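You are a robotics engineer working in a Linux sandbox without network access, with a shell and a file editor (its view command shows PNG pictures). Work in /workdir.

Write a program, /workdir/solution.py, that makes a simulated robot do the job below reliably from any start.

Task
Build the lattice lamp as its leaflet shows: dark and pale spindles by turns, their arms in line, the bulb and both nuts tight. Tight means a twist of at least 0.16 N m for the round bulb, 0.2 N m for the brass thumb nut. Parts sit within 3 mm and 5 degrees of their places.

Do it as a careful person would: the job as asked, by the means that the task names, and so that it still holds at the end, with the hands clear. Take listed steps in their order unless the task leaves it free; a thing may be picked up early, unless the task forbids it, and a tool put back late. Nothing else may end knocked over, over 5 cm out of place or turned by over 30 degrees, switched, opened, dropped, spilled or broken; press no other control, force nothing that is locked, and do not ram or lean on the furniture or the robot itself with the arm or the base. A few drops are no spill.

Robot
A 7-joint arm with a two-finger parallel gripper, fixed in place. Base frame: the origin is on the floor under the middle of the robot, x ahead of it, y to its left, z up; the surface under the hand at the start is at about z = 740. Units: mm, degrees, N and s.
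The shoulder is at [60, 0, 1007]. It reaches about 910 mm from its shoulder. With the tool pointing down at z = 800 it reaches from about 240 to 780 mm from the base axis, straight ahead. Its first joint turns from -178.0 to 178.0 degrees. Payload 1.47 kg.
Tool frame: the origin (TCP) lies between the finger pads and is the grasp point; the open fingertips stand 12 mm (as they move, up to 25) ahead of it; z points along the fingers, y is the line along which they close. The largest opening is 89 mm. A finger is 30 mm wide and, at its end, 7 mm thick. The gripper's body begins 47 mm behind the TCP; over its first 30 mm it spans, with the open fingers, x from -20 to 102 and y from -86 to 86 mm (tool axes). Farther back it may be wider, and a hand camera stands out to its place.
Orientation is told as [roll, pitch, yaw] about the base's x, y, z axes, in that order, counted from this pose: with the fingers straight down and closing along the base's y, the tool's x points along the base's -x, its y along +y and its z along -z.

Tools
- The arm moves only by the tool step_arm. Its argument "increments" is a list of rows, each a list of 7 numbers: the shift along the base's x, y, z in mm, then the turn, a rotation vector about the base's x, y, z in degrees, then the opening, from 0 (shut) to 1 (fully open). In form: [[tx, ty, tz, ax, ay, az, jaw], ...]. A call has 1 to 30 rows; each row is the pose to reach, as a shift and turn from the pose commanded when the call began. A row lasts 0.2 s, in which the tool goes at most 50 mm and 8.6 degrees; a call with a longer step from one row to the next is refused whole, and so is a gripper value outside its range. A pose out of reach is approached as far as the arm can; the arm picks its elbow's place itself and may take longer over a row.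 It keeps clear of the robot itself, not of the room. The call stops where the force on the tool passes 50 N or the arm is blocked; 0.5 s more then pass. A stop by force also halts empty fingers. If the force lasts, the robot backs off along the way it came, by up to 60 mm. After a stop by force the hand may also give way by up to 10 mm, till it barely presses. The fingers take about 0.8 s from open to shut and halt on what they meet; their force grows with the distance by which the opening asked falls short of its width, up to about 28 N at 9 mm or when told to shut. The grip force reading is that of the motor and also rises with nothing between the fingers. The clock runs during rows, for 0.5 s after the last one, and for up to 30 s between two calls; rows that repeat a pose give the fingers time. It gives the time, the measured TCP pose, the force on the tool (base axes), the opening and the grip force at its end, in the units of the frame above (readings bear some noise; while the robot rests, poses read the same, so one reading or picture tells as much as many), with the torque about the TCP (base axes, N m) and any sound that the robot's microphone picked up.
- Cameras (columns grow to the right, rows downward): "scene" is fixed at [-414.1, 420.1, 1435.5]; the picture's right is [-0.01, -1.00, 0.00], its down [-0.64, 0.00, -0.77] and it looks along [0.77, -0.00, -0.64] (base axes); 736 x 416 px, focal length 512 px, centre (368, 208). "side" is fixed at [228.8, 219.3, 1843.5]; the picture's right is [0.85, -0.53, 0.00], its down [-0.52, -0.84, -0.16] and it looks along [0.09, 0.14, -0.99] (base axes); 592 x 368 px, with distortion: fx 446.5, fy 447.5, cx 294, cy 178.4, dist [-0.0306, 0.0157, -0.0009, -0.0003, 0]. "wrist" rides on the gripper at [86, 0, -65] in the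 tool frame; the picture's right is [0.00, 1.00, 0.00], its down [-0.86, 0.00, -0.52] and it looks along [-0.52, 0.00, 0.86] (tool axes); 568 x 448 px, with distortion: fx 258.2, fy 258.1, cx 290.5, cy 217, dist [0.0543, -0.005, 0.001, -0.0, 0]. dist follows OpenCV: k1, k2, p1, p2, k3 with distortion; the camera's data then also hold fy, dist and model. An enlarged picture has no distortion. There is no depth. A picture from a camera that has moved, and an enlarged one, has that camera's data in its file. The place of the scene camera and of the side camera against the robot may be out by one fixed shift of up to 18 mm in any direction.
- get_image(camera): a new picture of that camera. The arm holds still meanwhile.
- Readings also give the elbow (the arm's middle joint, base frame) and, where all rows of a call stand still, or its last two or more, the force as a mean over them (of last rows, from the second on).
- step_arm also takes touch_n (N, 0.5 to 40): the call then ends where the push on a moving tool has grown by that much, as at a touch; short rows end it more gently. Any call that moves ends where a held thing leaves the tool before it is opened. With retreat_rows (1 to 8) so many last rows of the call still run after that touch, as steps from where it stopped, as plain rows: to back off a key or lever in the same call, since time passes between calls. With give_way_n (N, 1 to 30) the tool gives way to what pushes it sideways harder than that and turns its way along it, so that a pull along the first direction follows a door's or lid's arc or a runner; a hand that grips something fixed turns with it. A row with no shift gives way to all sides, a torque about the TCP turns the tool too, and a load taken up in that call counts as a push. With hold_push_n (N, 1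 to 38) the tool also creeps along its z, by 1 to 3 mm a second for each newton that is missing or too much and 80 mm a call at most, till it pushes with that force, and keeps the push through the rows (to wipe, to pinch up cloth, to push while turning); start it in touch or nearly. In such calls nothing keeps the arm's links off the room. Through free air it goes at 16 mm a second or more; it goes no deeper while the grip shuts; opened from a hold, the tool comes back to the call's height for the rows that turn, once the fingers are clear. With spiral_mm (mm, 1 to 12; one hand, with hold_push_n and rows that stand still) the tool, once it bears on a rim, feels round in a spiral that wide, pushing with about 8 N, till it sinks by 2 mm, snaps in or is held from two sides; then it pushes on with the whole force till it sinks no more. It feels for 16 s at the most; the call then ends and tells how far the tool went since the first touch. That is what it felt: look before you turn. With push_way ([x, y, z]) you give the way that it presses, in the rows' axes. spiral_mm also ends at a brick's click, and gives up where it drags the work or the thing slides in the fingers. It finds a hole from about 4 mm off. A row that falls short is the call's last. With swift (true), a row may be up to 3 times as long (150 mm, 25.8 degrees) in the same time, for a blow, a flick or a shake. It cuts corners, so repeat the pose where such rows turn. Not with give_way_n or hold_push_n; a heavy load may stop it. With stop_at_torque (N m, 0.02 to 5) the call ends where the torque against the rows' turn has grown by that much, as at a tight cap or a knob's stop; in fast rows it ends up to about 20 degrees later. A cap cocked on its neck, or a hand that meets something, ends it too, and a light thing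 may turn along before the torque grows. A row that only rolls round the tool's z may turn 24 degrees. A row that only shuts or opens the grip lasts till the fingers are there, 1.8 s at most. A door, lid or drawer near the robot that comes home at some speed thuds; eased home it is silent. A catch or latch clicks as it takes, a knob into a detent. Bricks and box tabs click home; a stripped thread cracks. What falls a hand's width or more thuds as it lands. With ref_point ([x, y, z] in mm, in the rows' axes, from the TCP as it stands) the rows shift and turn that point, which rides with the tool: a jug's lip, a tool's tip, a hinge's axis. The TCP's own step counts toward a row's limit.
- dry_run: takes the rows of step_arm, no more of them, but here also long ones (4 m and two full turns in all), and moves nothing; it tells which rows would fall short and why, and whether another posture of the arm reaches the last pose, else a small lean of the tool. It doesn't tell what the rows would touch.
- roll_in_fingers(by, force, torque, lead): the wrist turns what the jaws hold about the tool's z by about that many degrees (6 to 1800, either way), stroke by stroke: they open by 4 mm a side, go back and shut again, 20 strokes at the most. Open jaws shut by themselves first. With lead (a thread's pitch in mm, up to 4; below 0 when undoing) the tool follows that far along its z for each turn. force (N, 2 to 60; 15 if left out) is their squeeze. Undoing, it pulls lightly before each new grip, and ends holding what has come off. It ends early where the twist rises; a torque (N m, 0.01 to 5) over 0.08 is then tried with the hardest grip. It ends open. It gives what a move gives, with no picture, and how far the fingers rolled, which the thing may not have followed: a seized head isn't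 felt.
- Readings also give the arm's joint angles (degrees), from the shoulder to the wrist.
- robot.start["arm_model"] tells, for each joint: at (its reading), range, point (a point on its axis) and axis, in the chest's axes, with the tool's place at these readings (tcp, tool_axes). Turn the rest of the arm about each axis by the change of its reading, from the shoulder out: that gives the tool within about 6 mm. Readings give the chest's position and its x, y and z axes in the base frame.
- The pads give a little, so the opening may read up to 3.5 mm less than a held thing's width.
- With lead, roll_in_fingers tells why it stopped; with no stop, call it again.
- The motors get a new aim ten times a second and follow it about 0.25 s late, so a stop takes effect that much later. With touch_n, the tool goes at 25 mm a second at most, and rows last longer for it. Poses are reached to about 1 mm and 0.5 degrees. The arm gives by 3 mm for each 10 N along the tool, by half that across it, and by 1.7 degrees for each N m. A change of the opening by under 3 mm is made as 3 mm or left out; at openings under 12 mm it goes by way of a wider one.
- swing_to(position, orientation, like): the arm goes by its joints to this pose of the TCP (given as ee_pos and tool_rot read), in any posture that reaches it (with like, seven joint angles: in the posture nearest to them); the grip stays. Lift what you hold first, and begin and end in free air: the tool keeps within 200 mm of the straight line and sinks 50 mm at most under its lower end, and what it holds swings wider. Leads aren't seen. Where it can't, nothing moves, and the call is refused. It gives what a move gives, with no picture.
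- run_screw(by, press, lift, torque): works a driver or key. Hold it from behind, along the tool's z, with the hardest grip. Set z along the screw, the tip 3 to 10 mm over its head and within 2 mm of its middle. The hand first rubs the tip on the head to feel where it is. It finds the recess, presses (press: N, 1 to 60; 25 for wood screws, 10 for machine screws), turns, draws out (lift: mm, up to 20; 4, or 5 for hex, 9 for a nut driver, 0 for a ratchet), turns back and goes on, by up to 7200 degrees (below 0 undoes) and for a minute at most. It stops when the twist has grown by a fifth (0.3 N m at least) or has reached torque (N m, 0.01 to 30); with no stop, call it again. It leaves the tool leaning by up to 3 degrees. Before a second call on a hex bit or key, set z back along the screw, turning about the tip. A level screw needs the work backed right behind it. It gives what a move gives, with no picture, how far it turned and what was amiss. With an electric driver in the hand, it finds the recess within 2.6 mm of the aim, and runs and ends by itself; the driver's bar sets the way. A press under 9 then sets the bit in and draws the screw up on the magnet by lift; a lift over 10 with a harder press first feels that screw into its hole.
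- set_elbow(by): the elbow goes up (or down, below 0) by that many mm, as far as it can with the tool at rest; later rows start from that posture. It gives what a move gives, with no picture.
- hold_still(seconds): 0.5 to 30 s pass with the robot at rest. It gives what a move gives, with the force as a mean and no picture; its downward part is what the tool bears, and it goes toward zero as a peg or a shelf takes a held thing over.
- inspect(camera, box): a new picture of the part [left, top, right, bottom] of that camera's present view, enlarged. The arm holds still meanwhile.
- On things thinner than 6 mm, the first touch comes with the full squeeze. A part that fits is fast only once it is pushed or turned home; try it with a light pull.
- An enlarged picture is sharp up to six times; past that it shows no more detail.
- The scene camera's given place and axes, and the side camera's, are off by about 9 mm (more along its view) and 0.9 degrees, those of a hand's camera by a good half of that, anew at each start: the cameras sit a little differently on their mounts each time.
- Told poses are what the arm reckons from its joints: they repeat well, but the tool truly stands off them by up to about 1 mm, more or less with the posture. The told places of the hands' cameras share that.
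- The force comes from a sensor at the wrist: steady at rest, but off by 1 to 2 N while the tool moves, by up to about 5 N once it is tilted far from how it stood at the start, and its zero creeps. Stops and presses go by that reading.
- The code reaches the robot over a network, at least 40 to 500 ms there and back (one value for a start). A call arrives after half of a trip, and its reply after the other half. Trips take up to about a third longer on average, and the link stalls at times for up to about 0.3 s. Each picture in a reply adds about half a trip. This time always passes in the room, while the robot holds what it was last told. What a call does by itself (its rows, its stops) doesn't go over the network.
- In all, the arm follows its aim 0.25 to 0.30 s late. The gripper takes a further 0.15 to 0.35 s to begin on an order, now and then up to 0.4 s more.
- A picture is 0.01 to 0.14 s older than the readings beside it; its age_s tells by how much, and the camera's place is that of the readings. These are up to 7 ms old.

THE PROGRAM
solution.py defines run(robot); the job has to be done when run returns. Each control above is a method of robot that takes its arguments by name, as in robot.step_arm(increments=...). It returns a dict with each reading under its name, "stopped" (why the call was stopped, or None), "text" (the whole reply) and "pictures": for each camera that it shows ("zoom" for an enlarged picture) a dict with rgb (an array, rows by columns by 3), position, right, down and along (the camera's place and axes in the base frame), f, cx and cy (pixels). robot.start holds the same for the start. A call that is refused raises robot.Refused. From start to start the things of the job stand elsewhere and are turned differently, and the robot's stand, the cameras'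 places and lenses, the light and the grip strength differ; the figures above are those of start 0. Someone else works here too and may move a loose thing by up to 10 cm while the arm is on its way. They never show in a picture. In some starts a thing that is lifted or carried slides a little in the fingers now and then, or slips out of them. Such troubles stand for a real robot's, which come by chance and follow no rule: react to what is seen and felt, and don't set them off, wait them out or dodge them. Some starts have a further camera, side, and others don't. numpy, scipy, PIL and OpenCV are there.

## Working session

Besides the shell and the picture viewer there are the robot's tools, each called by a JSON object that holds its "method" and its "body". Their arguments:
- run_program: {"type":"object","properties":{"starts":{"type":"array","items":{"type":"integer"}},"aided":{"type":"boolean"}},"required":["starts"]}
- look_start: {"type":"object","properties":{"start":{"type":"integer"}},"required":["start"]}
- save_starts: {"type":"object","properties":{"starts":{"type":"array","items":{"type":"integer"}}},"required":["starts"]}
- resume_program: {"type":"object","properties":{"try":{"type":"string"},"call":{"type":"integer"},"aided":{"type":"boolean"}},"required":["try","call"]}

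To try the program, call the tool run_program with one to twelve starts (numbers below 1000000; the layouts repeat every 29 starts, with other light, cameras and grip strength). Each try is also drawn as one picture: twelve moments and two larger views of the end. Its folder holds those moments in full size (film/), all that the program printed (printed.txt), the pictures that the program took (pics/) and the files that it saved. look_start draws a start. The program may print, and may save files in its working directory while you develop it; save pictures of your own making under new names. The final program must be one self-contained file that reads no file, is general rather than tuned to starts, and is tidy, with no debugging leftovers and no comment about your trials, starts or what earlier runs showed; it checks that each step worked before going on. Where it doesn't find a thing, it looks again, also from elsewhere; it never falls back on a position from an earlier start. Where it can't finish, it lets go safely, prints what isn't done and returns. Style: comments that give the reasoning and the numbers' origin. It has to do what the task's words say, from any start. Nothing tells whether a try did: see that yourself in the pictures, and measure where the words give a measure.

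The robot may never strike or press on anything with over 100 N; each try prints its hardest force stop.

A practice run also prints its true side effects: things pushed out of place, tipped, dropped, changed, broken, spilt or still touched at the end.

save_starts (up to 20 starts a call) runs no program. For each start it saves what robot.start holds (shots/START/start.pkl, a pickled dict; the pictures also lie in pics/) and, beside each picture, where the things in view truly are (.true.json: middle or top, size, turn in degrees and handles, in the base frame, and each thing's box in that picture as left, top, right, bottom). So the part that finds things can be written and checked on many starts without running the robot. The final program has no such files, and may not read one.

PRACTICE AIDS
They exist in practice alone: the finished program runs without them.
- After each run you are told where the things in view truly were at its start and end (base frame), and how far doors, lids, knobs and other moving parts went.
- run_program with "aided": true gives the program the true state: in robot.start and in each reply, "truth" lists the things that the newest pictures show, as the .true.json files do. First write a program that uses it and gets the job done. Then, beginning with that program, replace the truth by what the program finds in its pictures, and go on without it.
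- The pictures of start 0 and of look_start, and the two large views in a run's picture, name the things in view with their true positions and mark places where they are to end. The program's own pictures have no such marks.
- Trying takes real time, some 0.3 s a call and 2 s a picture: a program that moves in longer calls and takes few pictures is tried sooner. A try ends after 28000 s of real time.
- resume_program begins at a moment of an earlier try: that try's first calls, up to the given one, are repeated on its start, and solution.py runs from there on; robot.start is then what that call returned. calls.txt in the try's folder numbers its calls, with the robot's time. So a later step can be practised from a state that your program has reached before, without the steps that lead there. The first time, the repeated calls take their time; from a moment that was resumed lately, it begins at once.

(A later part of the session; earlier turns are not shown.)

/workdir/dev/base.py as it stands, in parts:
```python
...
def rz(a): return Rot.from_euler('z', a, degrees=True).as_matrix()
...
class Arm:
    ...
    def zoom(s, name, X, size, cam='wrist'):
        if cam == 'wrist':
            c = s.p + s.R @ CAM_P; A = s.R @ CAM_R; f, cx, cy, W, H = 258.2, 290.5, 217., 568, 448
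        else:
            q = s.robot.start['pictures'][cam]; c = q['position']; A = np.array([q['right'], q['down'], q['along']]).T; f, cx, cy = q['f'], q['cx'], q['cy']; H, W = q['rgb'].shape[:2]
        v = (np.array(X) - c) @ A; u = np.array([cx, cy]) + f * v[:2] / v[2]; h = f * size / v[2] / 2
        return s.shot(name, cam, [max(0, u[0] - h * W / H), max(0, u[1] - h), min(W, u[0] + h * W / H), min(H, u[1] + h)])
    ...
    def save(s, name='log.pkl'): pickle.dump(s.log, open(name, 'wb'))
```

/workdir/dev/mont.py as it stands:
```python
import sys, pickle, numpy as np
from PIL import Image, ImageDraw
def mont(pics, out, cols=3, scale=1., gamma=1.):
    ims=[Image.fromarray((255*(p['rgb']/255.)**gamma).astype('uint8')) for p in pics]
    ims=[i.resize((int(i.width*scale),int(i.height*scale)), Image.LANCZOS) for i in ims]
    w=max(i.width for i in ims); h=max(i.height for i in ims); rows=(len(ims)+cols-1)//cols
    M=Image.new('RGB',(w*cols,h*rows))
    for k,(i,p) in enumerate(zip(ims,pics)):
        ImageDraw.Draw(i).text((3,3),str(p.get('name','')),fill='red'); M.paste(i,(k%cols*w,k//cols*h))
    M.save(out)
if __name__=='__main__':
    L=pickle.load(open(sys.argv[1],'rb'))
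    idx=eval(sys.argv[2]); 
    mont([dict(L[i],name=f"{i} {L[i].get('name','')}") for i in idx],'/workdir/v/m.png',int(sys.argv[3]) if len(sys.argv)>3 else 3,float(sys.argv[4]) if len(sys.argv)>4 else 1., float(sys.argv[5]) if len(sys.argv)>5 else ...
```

{"method": "run_program", "body": {"starts": [0]}}

```text
start 0: the program ran to its end; ended at 230 s after 160 calls; force stops 0; side effects: none; picture: runs/006_start0/film.png
truly, at the start (base frame, mm): weighted lamp plinth middle [444.0, 391.0, 845.0], turned -49.0 degrees; dark spindle middle [317.0, 771.0, 780.0], turned 69.0 degrees; dark spindle middle [260.0, 681.0, 791.0], turned -45.0 degrees; dark spindle middle [363.0, 713.0, 780.0], turned -96.0 degrees; dark spindle middle [327.0, 613.0, 791.0], turned -45.0 degrees; dark spindle middle [398.0, 639.0, 780.0], turned 14.0 degrees; pale spindle middle [576.0, 216.0, 791.0], turned -45.0 degrees; pale spindle middle [610.0, 182.0, 791.0], turned -45.0 degrees; pale spindle middle [666.0, 206.0, 780.0], turned -49.0 degrees; pale spindle middle [592.0, 100.0, 780.0], turned 140.0 degrees; pale spindle middle [711.0, 81.0, 791.0], turned -45.0 degrees; bored post middle [144.0, 359.0, 771.0], turned -154.0 degrees; bored post middle [129.0, 692.0, 751.0], turned -34.0 degrees; bored post middle [441.0, 607.0, 771.0], turned 114.0 degrees; bored post middle [220.0, 797.0, 771.0], turned 28.0 degrees; middle rail middle [102.0, 536.0, 750.0], turned 136.0 degrees
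truly, at the end (base frame, mm): weighted lamp plinth middle [444.0, 391.0, 845.0], turned -49.0 degrees; dark spindle middle [317.0, 771.0, 780.0], turned 69.0 degrees; dark spindle middle [260.0, 681.0, 791.0], turned -45.0 degrees; dark spindle middle [363.0, 713.0, 780.0], turned -96.0 degrees; dark spindle middle [327.0, 613.0, 791.0], turned -45.0 degrees; dark spindle middle [398.0, 639.0, 780.0], turned 14.0 degrees; pale spindle middle [576.0, 216.0, 791.0], turned -45.0 degrees; pale spindle middle [610.0, 182.0, 791.0], turned -45.0 degrees; pale spindle middle [666.0, 206.0, 780.0], turned -49.0 degrees; pale spindle middle [592.0, 100.0, 780.0], turned 140.0 degrees; pale spindle middle [711.0, 81.0, 791.0], turned -45.0 degrees; bored post middle [144.0, 359.0, 771.0], turned -154.0 degrees; bored post middle [129.0, 692.0, 751.0], turned -34.0 degrees; bored post middle [441.0, 607.0, 771.0], turned 114.0 degrees; bored post middle [220.0, 797.0, 771.0], turned 28.0 degrees; middle rail middle [102.0, 536.0, 750.0], turned 136.0 degrees
[ 120  480 1000] [ 0.2 -0.3 -0.3] [ 52.5   1.6  30.8 110.   -1.   68.5  -6.6] 2.7
[ 120  480 1000] [ 0.6 -0.5 -0.8] [ 52.    1.7  31.2 110.   -0.9  68.5  83.4] 12.9
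[ 120  480 1000] [0.4 0.5 0.1] [ 51.8   2.1  31.7 109.4  -1.4  69.1 129. ] 24.6
[145. 437. 930.] [-0.9 -0.1 -0. ] [ 53.6  18.7  31.5 100.6 -11.4  87.5  -1.4] 29.8
[250. 358. 958.] [-0.2  0.2  0.3] [ 35.6  -0.5  16.2 118.8  18.8  77.8  45. ] 33.9
[104. 318. 929.] [-0.1  0.2  0.1] [ 58.2 -46.3  33.4 162.9  14.8  42.5  31.6] 38.0
[ 62. 495. 943.] [0.6 0.7 0.1] [ 33.1  -4.1  61.1 128.4 -19.   41.4  62.3] 41.5
[166. 598. 951.] [ 0.2 -0.   0.2] [ 57.   54.6  45.5  47.  -22.3 102.4  44.5] 44.9
[220. 640. 959.] [0.8 0.2 0.6] [ 50.   29.8  36.9  89.6 -37.6  53.3  55.3] 48.4
[173. 595. 969.] [-0.2  0.1  0.6] [  29.    23.9   63.   107.4  -55.3   50.9 -106.5] 53.7
[174. 768. 969.] [ -0.8 -93.7  91.5] [ 84.1  58.5  39.6  21.2 -64.1 104.8 -93.2] 58.0
[347. 767. 969.] [-172.2  -93.3   89.8] [ 83.7  58.2  39.2  22.  -63.5 104.8 -92.1] 60.4
[295. 237. 988.] [-0.1  0.4 -0.4] [ 16.  -50.3  26.1 156.6  28.9  51.9 -22.3] 64.6
[248. 193. 994.] [-0.8 -0.2  0.5] [ -0.9 -74.4  31.5 159.4  41.3  76.9 143.3] 69.8
[ 280.  335. 1012.] [ 0.7 -0.2  0.2] [ 43.1 -13.7  16.5 123.3  -5.1  72.  -74.2] 76.1
[397. 121. 920.] [0.6 0.2 0.1] [  5.9 -33.1  18.7 161.2   3.1  30.8  20.7] 80.6
[454.   0. 930.] [-0.5 -0.3  0.1] [-17.1  -6.9   2.4 133.1  31.2  65.4  58.9] 84.6
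[ 456.  216. 1030.] [-0.1 -1.1 -0. ] [  8.7  -1.7  23.5 107.7  -7.3  78.9 -56.4] 89.8
[534.  99. 968.] [-0.6  0.1  0.2] [ -9.2 -10.7  22.  134.9  -1.8  34.5  14.7] 93.5
[513.   7. 958.] [ 0.8 -0.2  0.2] [-21.5 -11.7  12.8 136.6  39.4  46.1  95.7] 98.0
[685.  21. 958.] [-34.1  -2.4  84.7] [-12.2  56.5  19.2  21.5   9.3 119.3  61.1] 101.6
[590.  31. 973.] [-0.  -0.3  0.5] [-11.3  -1.8  15.  125.4  -2.4  35.3   5.9] 105.1
[600. -96. 951.] [-0.1  0.6  0.4] [-24.5  16.4   2.2 103.4  36.4  66.7  70.7] 109.6
[741. -47. 963.] [-77.1 -26.1  93.2] [-21.5  55.4  11.4  22.6  21.1 115.6  71.1] 113.3
[ 615.  234. 1058.] [-0.7  0.   0. ] [-17.   11.5  40.8  98.    0.9  53.6 -23.1] 117.7
[ 573.  135. 1064.] [-0.5 -0.4 -0.4] [-10.   -2.1  17.2 109.2  23.   60.  117.5] 122.4
[ 721.  208. 1098.] [-52.2 -24.9 -13.2] [  5.6  51.   23.1  23.6  -3.9 107.5  89.4] 125.1
```

```bash
cd /workdir; python3 -c "
import pickle
L=pickle.load(open('runs/006_start0/log.pkl','rb'))
print([(i,p['name'],p['width']) for i,p in enumerate(L)])"; python3 dev/mont.py runs/006_start0/log.pkl "[0,1,2,3,4,5,6,8]" 2 1 0.6
```

```text
[(0, 'hand90', 88.8), (1, 'handz90', 88.8), (2, 'handz90_0.3', 26.4), (3, 'handz90_0', 0.0), (4, 'hand0', 88.8), (5, 'handz0', 88.8), (6, 'handz0_0.3', 27.1), (7, 'fingers0.3', 27.1), (8, 'handz0_0', 0.0), (9, 'fingers0', 0.0), (10, 'hand-45', 88.8), (11, 'handz-45', 88.8), (12, 'post_90_45', 88.8), (13, 'post_0_45', 88.8), (14, 'post_45_0', 88.8), (15, 'mid_45_0', 88.8), (16, 'mid_45_40', 88.8), (17, 'dspin_45_0', 88.8), (18, 'dspin_-135_50', 88.8), (19, 'dspin_135_50', 88.8), (20, 'dspin_45_50', 88.8), (21, 'top_45_0', 88.8), (22, 'top_-135_40', 88.8), (23, 'top_135_30', 88.8), (24, 'nut_0_0', 88.8), (25, 'nut_-90_50', 88.8), (26, 'nut_90_30', 88.8), (27, 'pspin_0_0', 88.8), (28, 'pspin_-130_50',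 88.8), (29, 'pspin_-40_50', 88.8), (30, 'bulb_0_0', 88.8), (31, 'bulb_-110_55', 88.8), (32, 'bulb_-40_50', 88.8), (33, 'panel_45_0', 88.8), (34, 'panel_-120_45', 88.8), (35, 'panel_-45_30', 88.8)]
```

View /workdir/v/m.png

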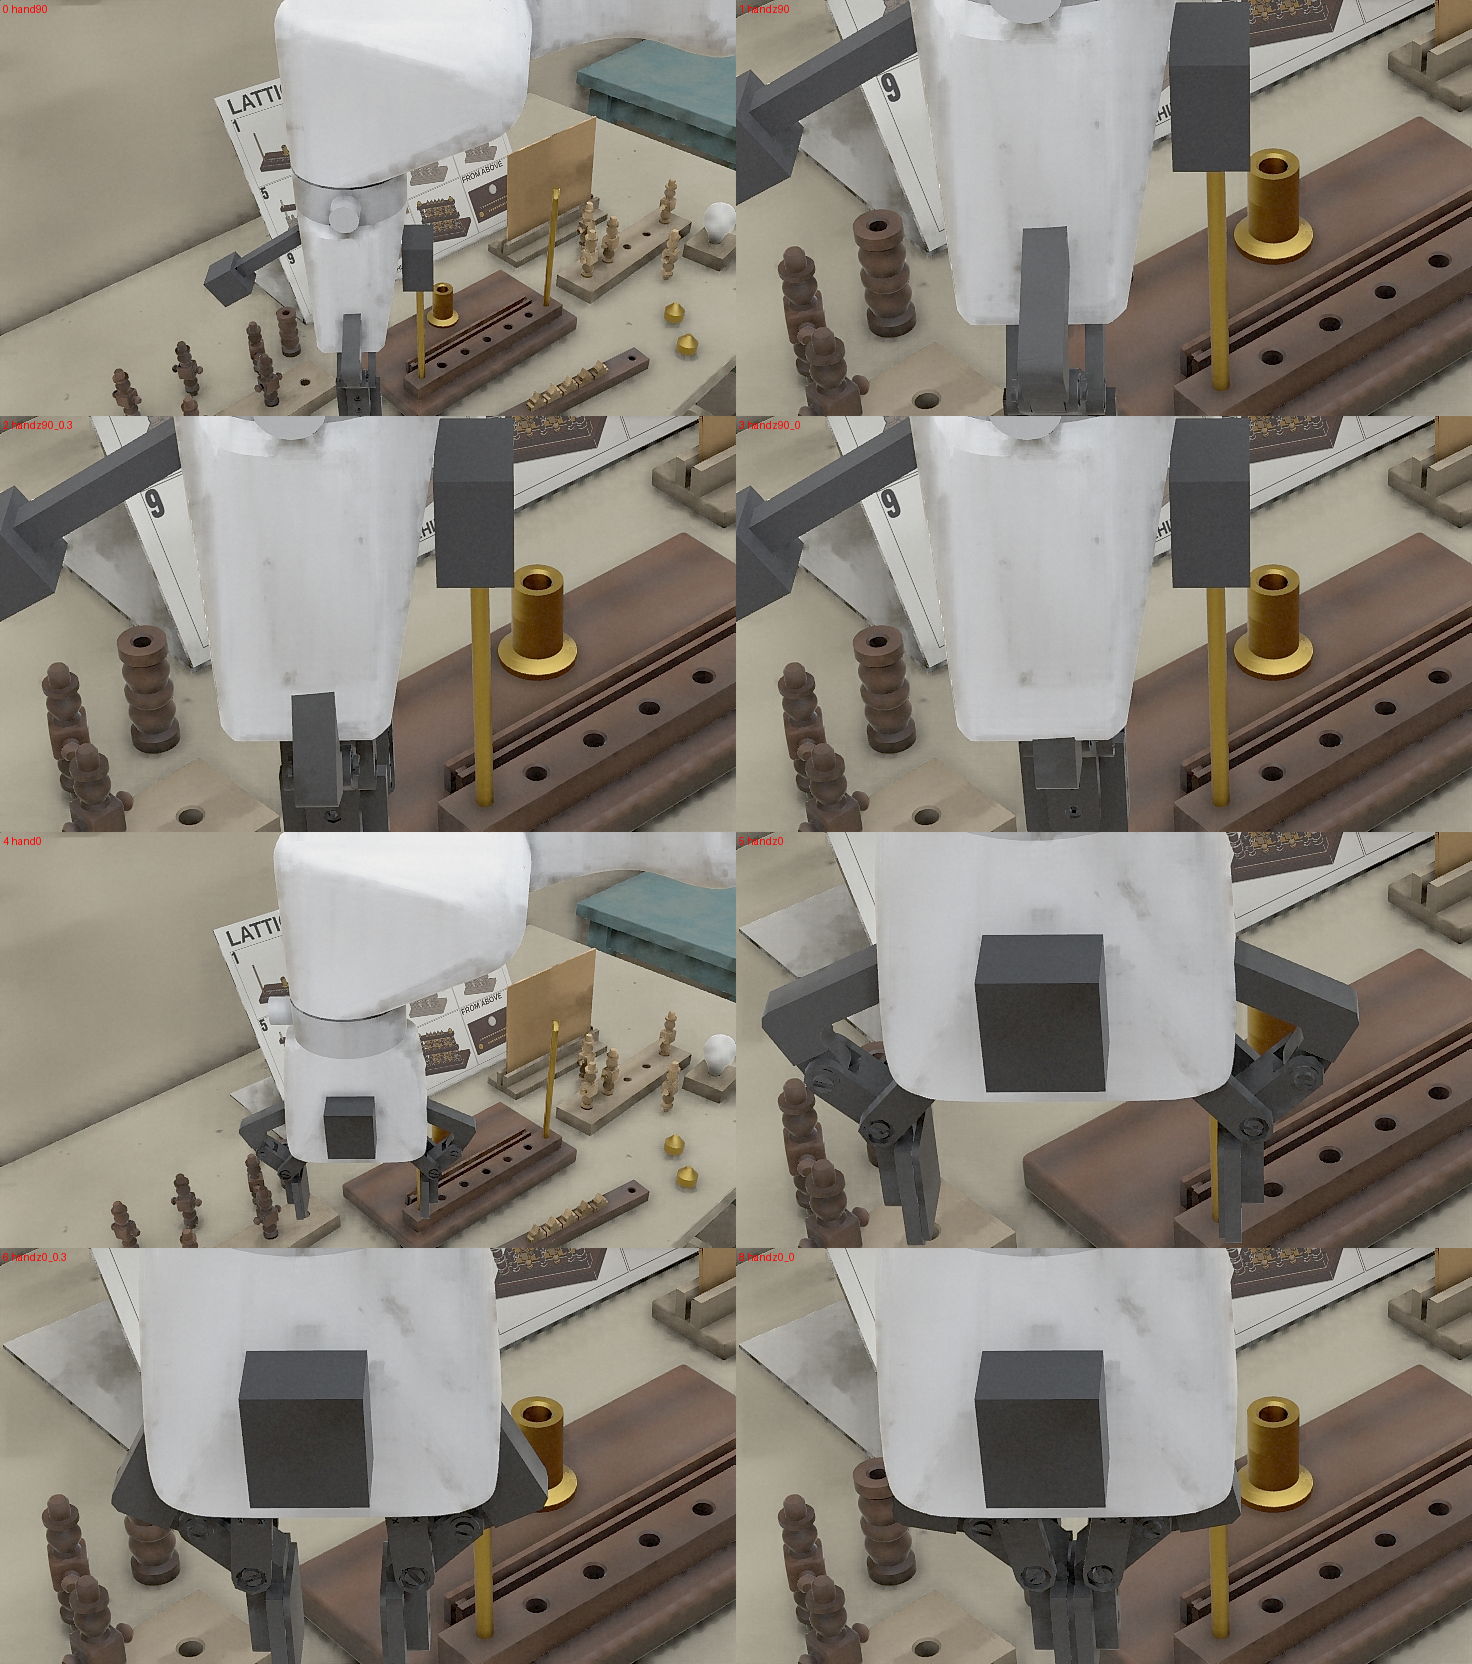

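```bash
cd /workdir; python3 dev/mont.py runs/006_start0/log.pkl "[7,9,12,14,15,17,18,19,21]" 3 1 0.8; cp v/m.png v/m1.png;  python3 dev/mont.py runs/006_start0/log.pkl "[22,24,25,27,28,30,31,33,34]" 3 1 0.8
```

```text
(no output)
```

View /workdir/v/m1.png

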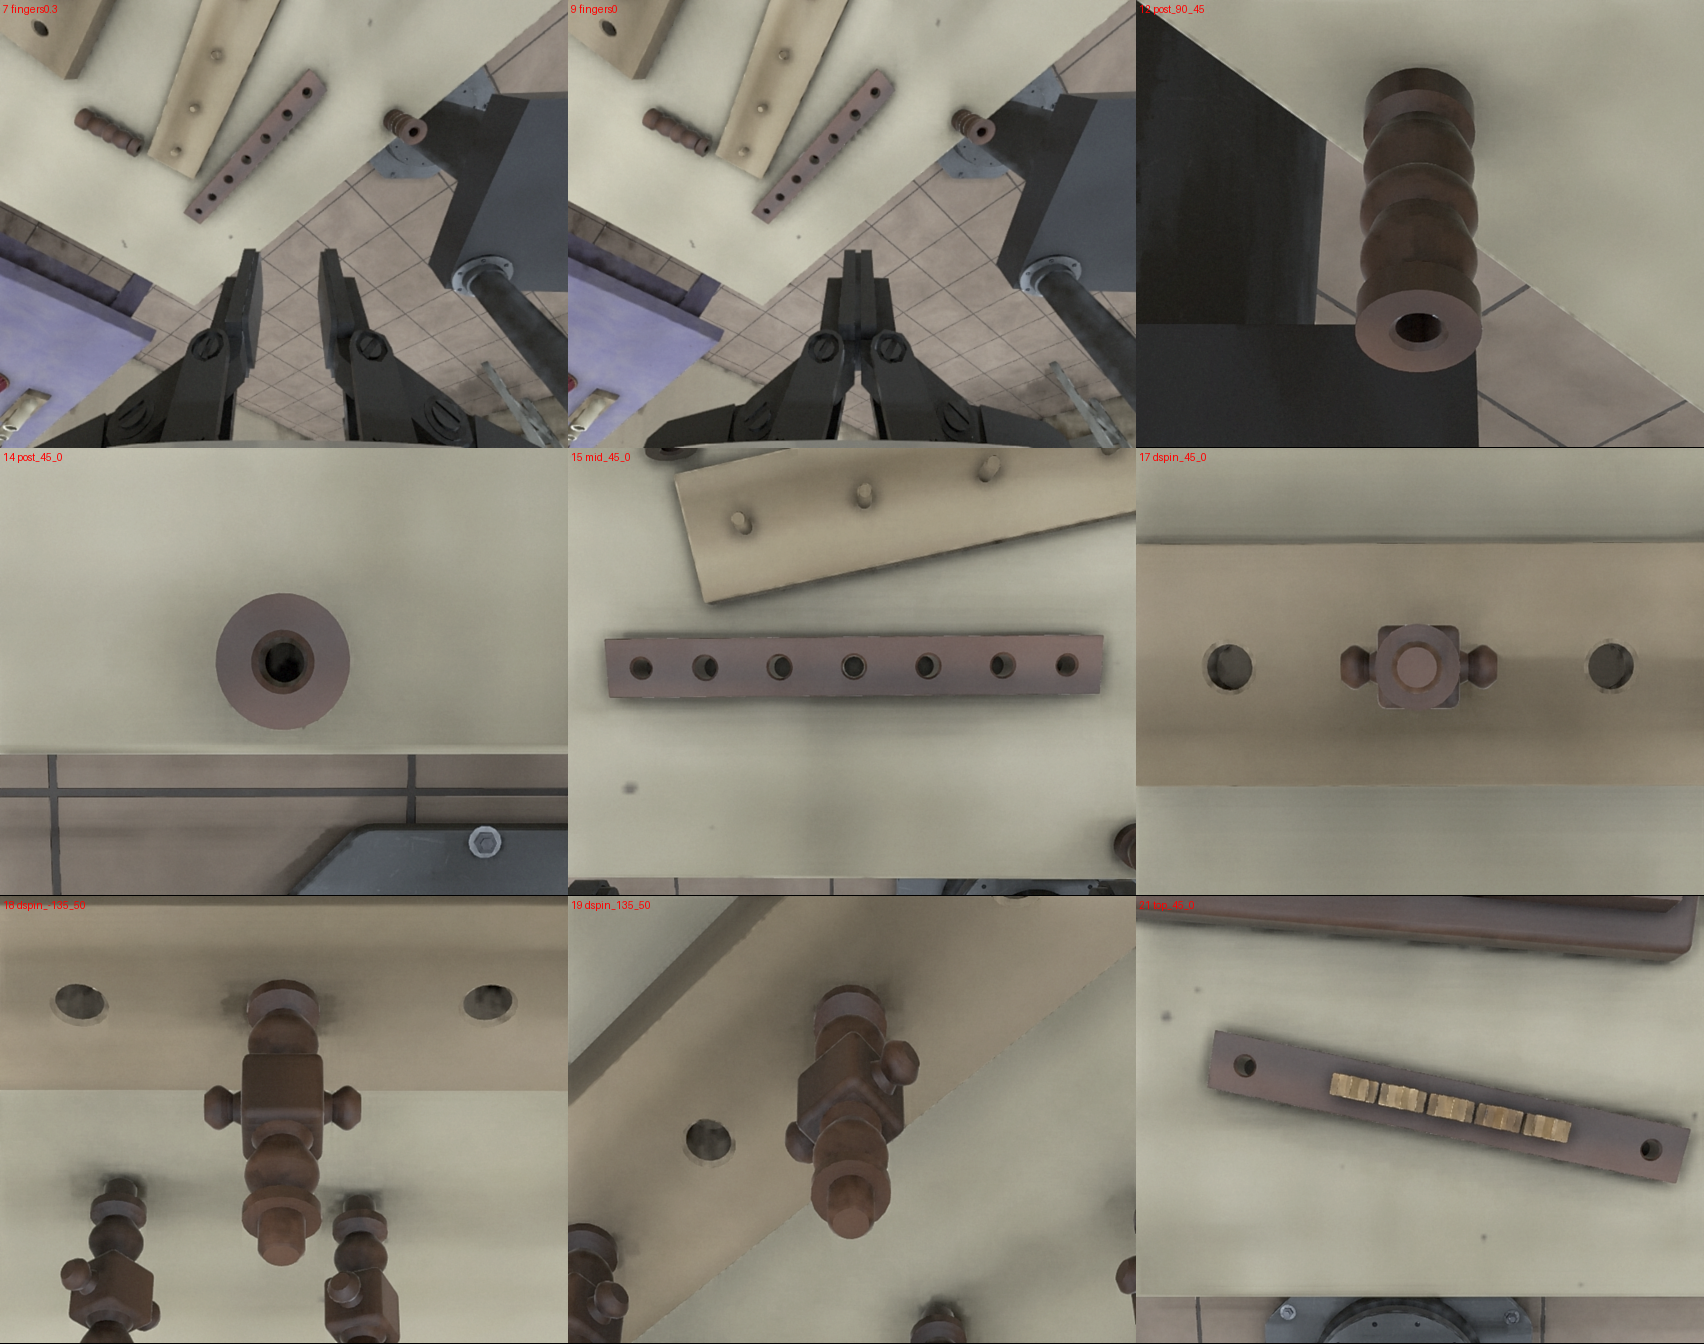

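View /workdir/v/m.png

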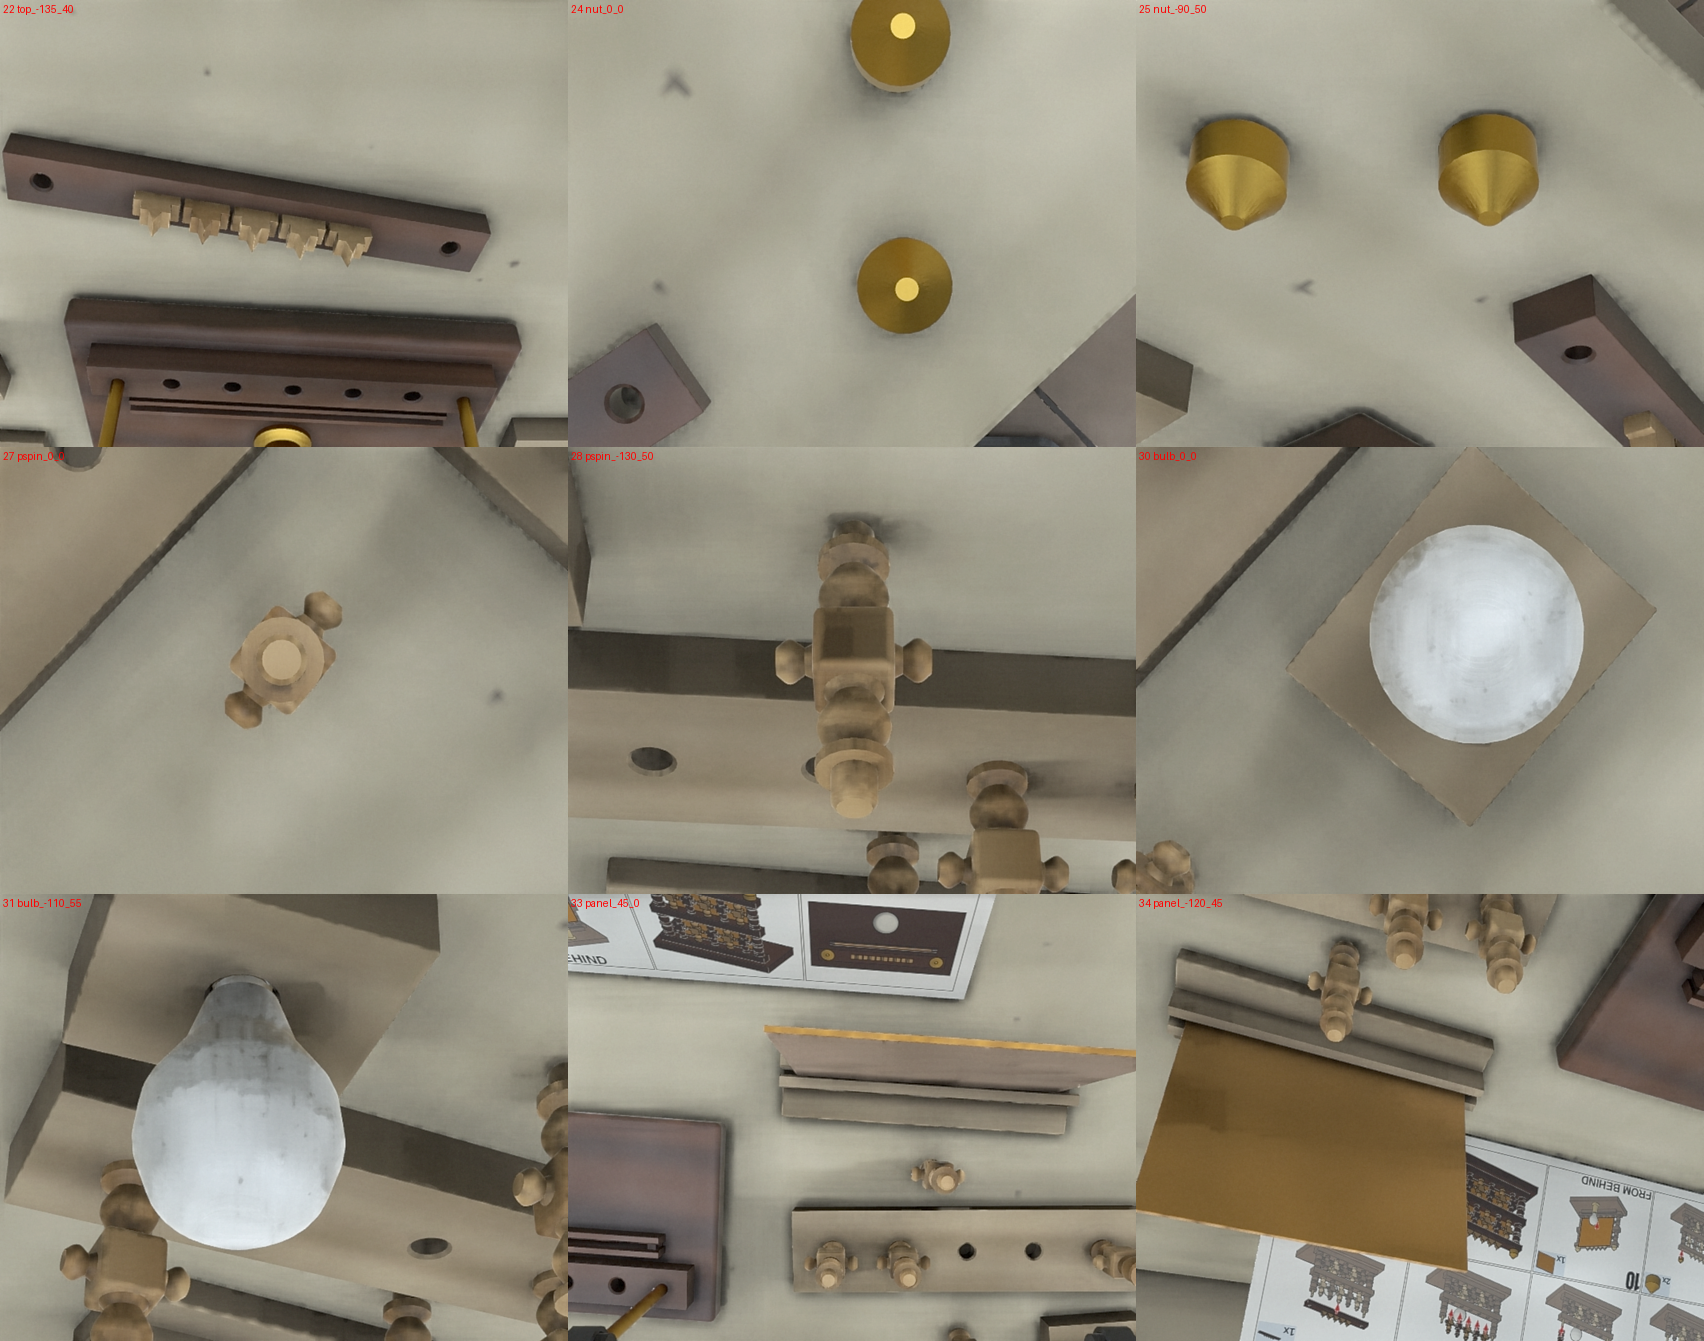

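```bash
cd /workdir; cat > dev/rect.py <<'EOF'
import sys; sys.path.insert(0,'/workdir/dev')
from base import *
import cv2
from PIL import Image
def proj(q,X):
    v=(X-q['position'])@np.array([q['right'],q['down'],q['along']]).T
    x,y=v[...,0]/v[...,2],v[...,1]/v[...,2]
    if 'dist' in q:
        k1,k2,p1,p2,k3=q['dist']; r=x*x+y*y; g=1+k1*r+k2*r*r
        x,y=x*g+2*p1*x*y+p2*(r+2*x*x), y*g+p1*(r+2*y*y)+2*p2*x*y
    return np.stack([x*q['f']+q['cx']-.5,y*q['f']+q['cy']-.5],-1)
def rect(q,o,e1,e2,r1,r2,s,grid=10,gamma=.7):
    a,b=np.meshgrid(np.arange(r1[0],r1[1],1/s),np.arange(r2[1],r2[0],-1/s))
    X=np.array(o)+a[...,None]*np.array(e1)+b[...,None]*np.array(e2)
    u=proj(q,X).astype('f4')
    im=(255*(cv2.remap(q['rgb'],u[...,0],u[...,1],cv2.INTER_CUBIC)/255.)**gamma).astype('uint8')
    ov=im.copy()
    for x in range(int(np.ceil(r1[0]/grid))*grid,int(r1[1]),grid):
        c=int(round((x-r1[0])*s)); cv2.line(ov,(c,0),(c,im.shape[0]),(0,255,255),1)
    for y in range(int(np.ceil(r2[0]/grid))*grid,int(r2[1]),grid):
        c=int(round((r2[1]-y)*s)); cv2.line(ov,(0,c),(im.shape[1],c),(0,255,255),1)
    im=cv2.addWeighted(im,.75,ov,.25,0)
    k=1 if grid*s>28 else 2
    for x in range(int(np.ceil(r1[0]/grid/k))*grid*k,int(r1[1]),grid*k): cv2.putText(im,str(x),(int((x-r1[0])*s)-6,10),0,.33,(255,0,0))
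    for y in range(int(np.ceil(r2[0]/grid/k))*grid*k,int(r2[1]),grid*k): cv2.putText(im,str(y),(0,int((r2[1]-y)*s)+3),0,.33,(255,0,0))
    return im
def hs(ims):
    h=max(i.shape[0] for i in ims); return np.hstack([np.pad(i,((0,h-i.shape[0]),(0,0),(0,0))) for i in ims])
def vs(ims):
    w=max(i.shape[1] for i in ims); return np.vstack([np.pad(i,((0,0),(0,w-i.shape[1]),(0,0))) for i in ims])
def sv(im,n='m'): Image.fromarray(im).save(f'/workdir/v/{n}.png')
EOF
python3 - <<'EOF'
import sys; sys.path.insert(0,'/workdir/dev')
from rect import *
A=pickle.load(open('runs/005_start0/log.pkl','rb')); B=pickle.load(open('runs/006_start0/log.pkl','rb'))
R=rz(-49); o=np.array([444,391,0.]); Z=np.array([0,0,1.])
ims=[rect(A[1],o+Z*778,R[:,0],R[:,1],(-145,145),(-80,80),4), 
 rect(B[22],o+R[:,1]*-50,R[:,0],Z,(-145,145),(730,800),4)]
sv(vs(ims))
EOF
```

```text
(no output)
```

View /workdir/v/m.png

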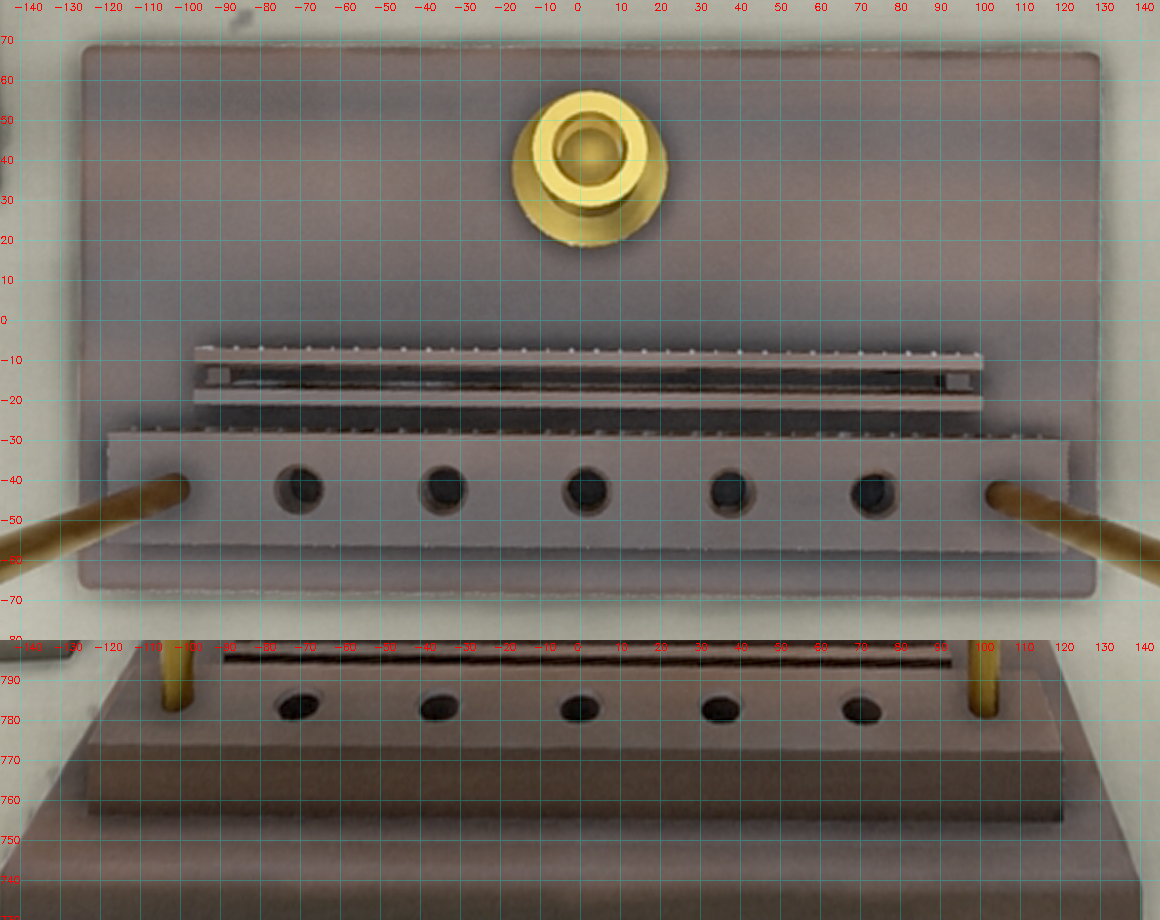

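```bash
cd /workdir; python3 - <<'EOF'
import json,numpy as np
import cv2
im=np.full((1000,700,3),255,'uint8')
for s in range(20):
    t=json.load(open(f'shots/{s}/pics/000_scene.true.json'))['things']
    t2=json.load(open(f'shots/{s+29}/pics/000_scene.true.json'))['things']
    P=np.array([x['centre'] for x in t]); r=np.hypot(P[:,0]-60,P[:,1]); az=np.degrees(np.arctan2(P[:,1],P[:,0]-60))
    same=np.abs(P-np.array([x['centre'] for x in t2])).max() if len(t)==len(t2) else -1
    print(s,len(t),'r',r.min().round(),r.max().round(),'az',az.min().round(),az.max().round(),'plinth',r[0].round(),az[0].round(),'same',same,[(x['name'][:5],x['centre'][2],x['tilt']) for x in t if 'post' in x['name'] and x['centre'][2]!=771], sorted(set(x['centre'][2] for x in t if 'spindle' in x['name'] or 'rail' in x['name'])))
EOF
```

```text
0 16 r 369.0 813.0 az 7.0 86.0 plinth 548.0 46.0 same 0.0 [('bored', 751.0, 90)] [750.0, 780.0, 791.0]
1 16 r 359.0 773.0 az -1.0 89.0 plinth 496.0 39.0 same 0.0 [] [750.0, 780.0, 791.0]
2 16 r 260.0 694.0 az -58.0 46.0 plinth 439.0 -7.0 same 0.0 [] [750.0, 780.0, 791.0]
3 16 r 210.0 670.0 az -56.0 42.0 plinth 469.0 -7.0 same 0.0 [] [750.0, 780.0, 791.0]
4 16 r 388.0 742.0 az -12.0 82.0 plinth 492.0 24.0 same 0.0 [('bored', 751.0, 90)] [750.0, 780.0, 791.0]
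5 16 r 383.0 787.0 az -3.0 82.0 plinth 580.0 34.0 same 0.0 [] [750.0, 780.0, 791.0]
6 16 r 493.0 823.0 az -3.0 87.0 plinth 525.0 44.0 same 0.0 [('bored', 783.0, 0)] [750.0, 780.0, 791.0]
7 16 r 322.0 746.0 az -8.0 84.0 plinth 498.0 38.0 same 0.0 [] [750.0, 780.0, 791.0]
8 16 r 283.0 771.0 az -15.0 64.0 plinth 524.0 24.0 same 1.0 [('bored', 765.0, 60)] [750.0, 780.0, 791.0]
9 16 r 371.0 792.0 az 1.0 85.0 plinth 627.0 41.0 same 0.0 [('bored', 783.0, 0)] [750.0, 780.0, 791.0]
10 16 r 307.0 800.0 az -4.0 78.0 plinth 594.0 28.0 same 0.0 [('bored', 783.0, 0)] [750.0, 780.0, 791.0]
11 16 r 291.0 792.0 az 0.0 75.0 plinth 513.0 34.0 same 0.0 [] [750.0, 780.0, 791.0]
12 16 r 241.0 711.0 az -53.0 49.0 plinth 441.0 -14.0 same 0.0 [('bored', 765.0, 61)] [750.0, 780.0, 791.0]
13 16 r 359.0 764.0 az -2.0 94.0 plinth 530.0 44.0 same 0.0 [('bored', 767.0, 57)] [750.0, 780.0, 791.0]
14 16 r 359.0 859.0 az 0.0 74.0 plinth 590.0 29.0 same 0.0 [('bored', 764.0, 63)] [750.0, 780.0, 791.0]
15 16 r 382.0 774.0 az -2.0 82.0 plinth 510.0 39.0 same 0.0 [('bored', 763.0, 65)] [750.0, 780.0, 791.0]
16 16 r 298.0 667.0 az -52.0 41.0 plinth 459.0 -15.0 same 0.0 [('bored', 751.0, 90)] [750.0, 780.0, 791.0]
17 16 r 416.0 765.0 az -6.0 79.0 plinth 591.0 35.0 same 0.0 [('bored', 763.0, 66), ('bored', 751.0, 90)] [750.0, 780.0, 791.0]
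18 16 r 336.0 713.0 az -54.0 48.0 plinth 427.0 -13.0 same 1.0 [('bored', 783.0, 0)] [750.0, 780.0, 791.0]
19 16 r 381.0 730.0 az -0.0 78.0 plinth 549.0 33.0 same 0.0 [('bored', 783.0, 0)] [750.0, 780.0, 791.0]
```

```bash
cd /workdir; python3 - <<'EOF'
import json,numpy as np
for s in range(20):
    t=json.load(open(f'shots/{s}/pics/000_scene.true.json'))['things']
    out=[]
    for x in t:
        c=x['centre']; r=np.hypot(c[0]-60,c[1]); az=np.degrees(np.arctan2(c[1],c[0]-60))
        if r>715 or r<270: out.append(f"{x['name'][:1]}{x['name'].split()[1][:1]} r{r:.0f} z{c[2]:.0f} d{(x['yaw']-az+90)%180-90:.0f} t{x['tilt']}")
    print(s,out)
EOF
```

```text
0 ['ds r813 z780 d-3 t0', 'ds r775 z780 d17 t0', 'ds r723 z780 d-48 t0', 'bp r717 z771 d56 t0', 'bp r813 z771 d-51 t0']
1 ['ds r773 z780 d-86 t0', 'bp r729 z771 d-15 t0']
2 ['bp r260 z771 d35 t0']
3 ['bp r210 z771 d-85 t0', 'bp r261 z771 d20 t0']
4 ['ps r742 z780 d22 t0']
5 ['ds r769 z780 d35 t0', 'ds r750 z780 d61 t0', 'ps r787 z780 d82 t0']
6 ['ds r823 z780 d3 t0', 'ds r721 z791 d57 t0', 'ds r774 z780 d72 t0', 'ds r766 z780 d-60 t0']
7 ['ds r746 z780 d27 t0', 'ds r720 z780 d13 t0', 'ps r729 z780 d5 t0']
8 ['ps r715 z791 d-44 t0', 'ps r751 z791 d-42 t0', 'ps r771 z780 d40 t0']
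9 ['ds r792 z780 d-45 t0', 'ds r744 z780 d-61 t0', 'ds r746 z780 d-56 t0']
10 ['ds r747 z780 d67 t0', 'ds r725 z780 d-65 t0', 'ps r767 z791 d-49 t0', 'ps r800 z791 d-46 t0']
11 ['ps r792 z780 d-46 t0']
12 ['bp r241 z771 d-69 t0']
13 ['ds r756 z780 d22 t0', 'ds r764 z780 d-42 t0', 'ds r721 z780 d40 t0']
14 ['ds r754 z780 d-31 t0', 'ds r750 z780 d-86 t0', 'ps r734 z791 d-37 t0', 'ps r859 z780 d-18 t0']
15 ['ds r774 z780 d13 t0', 'ds r730 z780 d-80 t0', 'bp r745 z771 d51 t0']
16 []
17 ['ds r753 z780 d-44 t0', 'ds r740 z780 d-12 t0', 'ps r717 z780 d62 t0', 'bp r765 z771 d47 t0']
18 []
19 ['ds r730 z780 d1 t0', 'ds r728 z780 d-31 t0']
```

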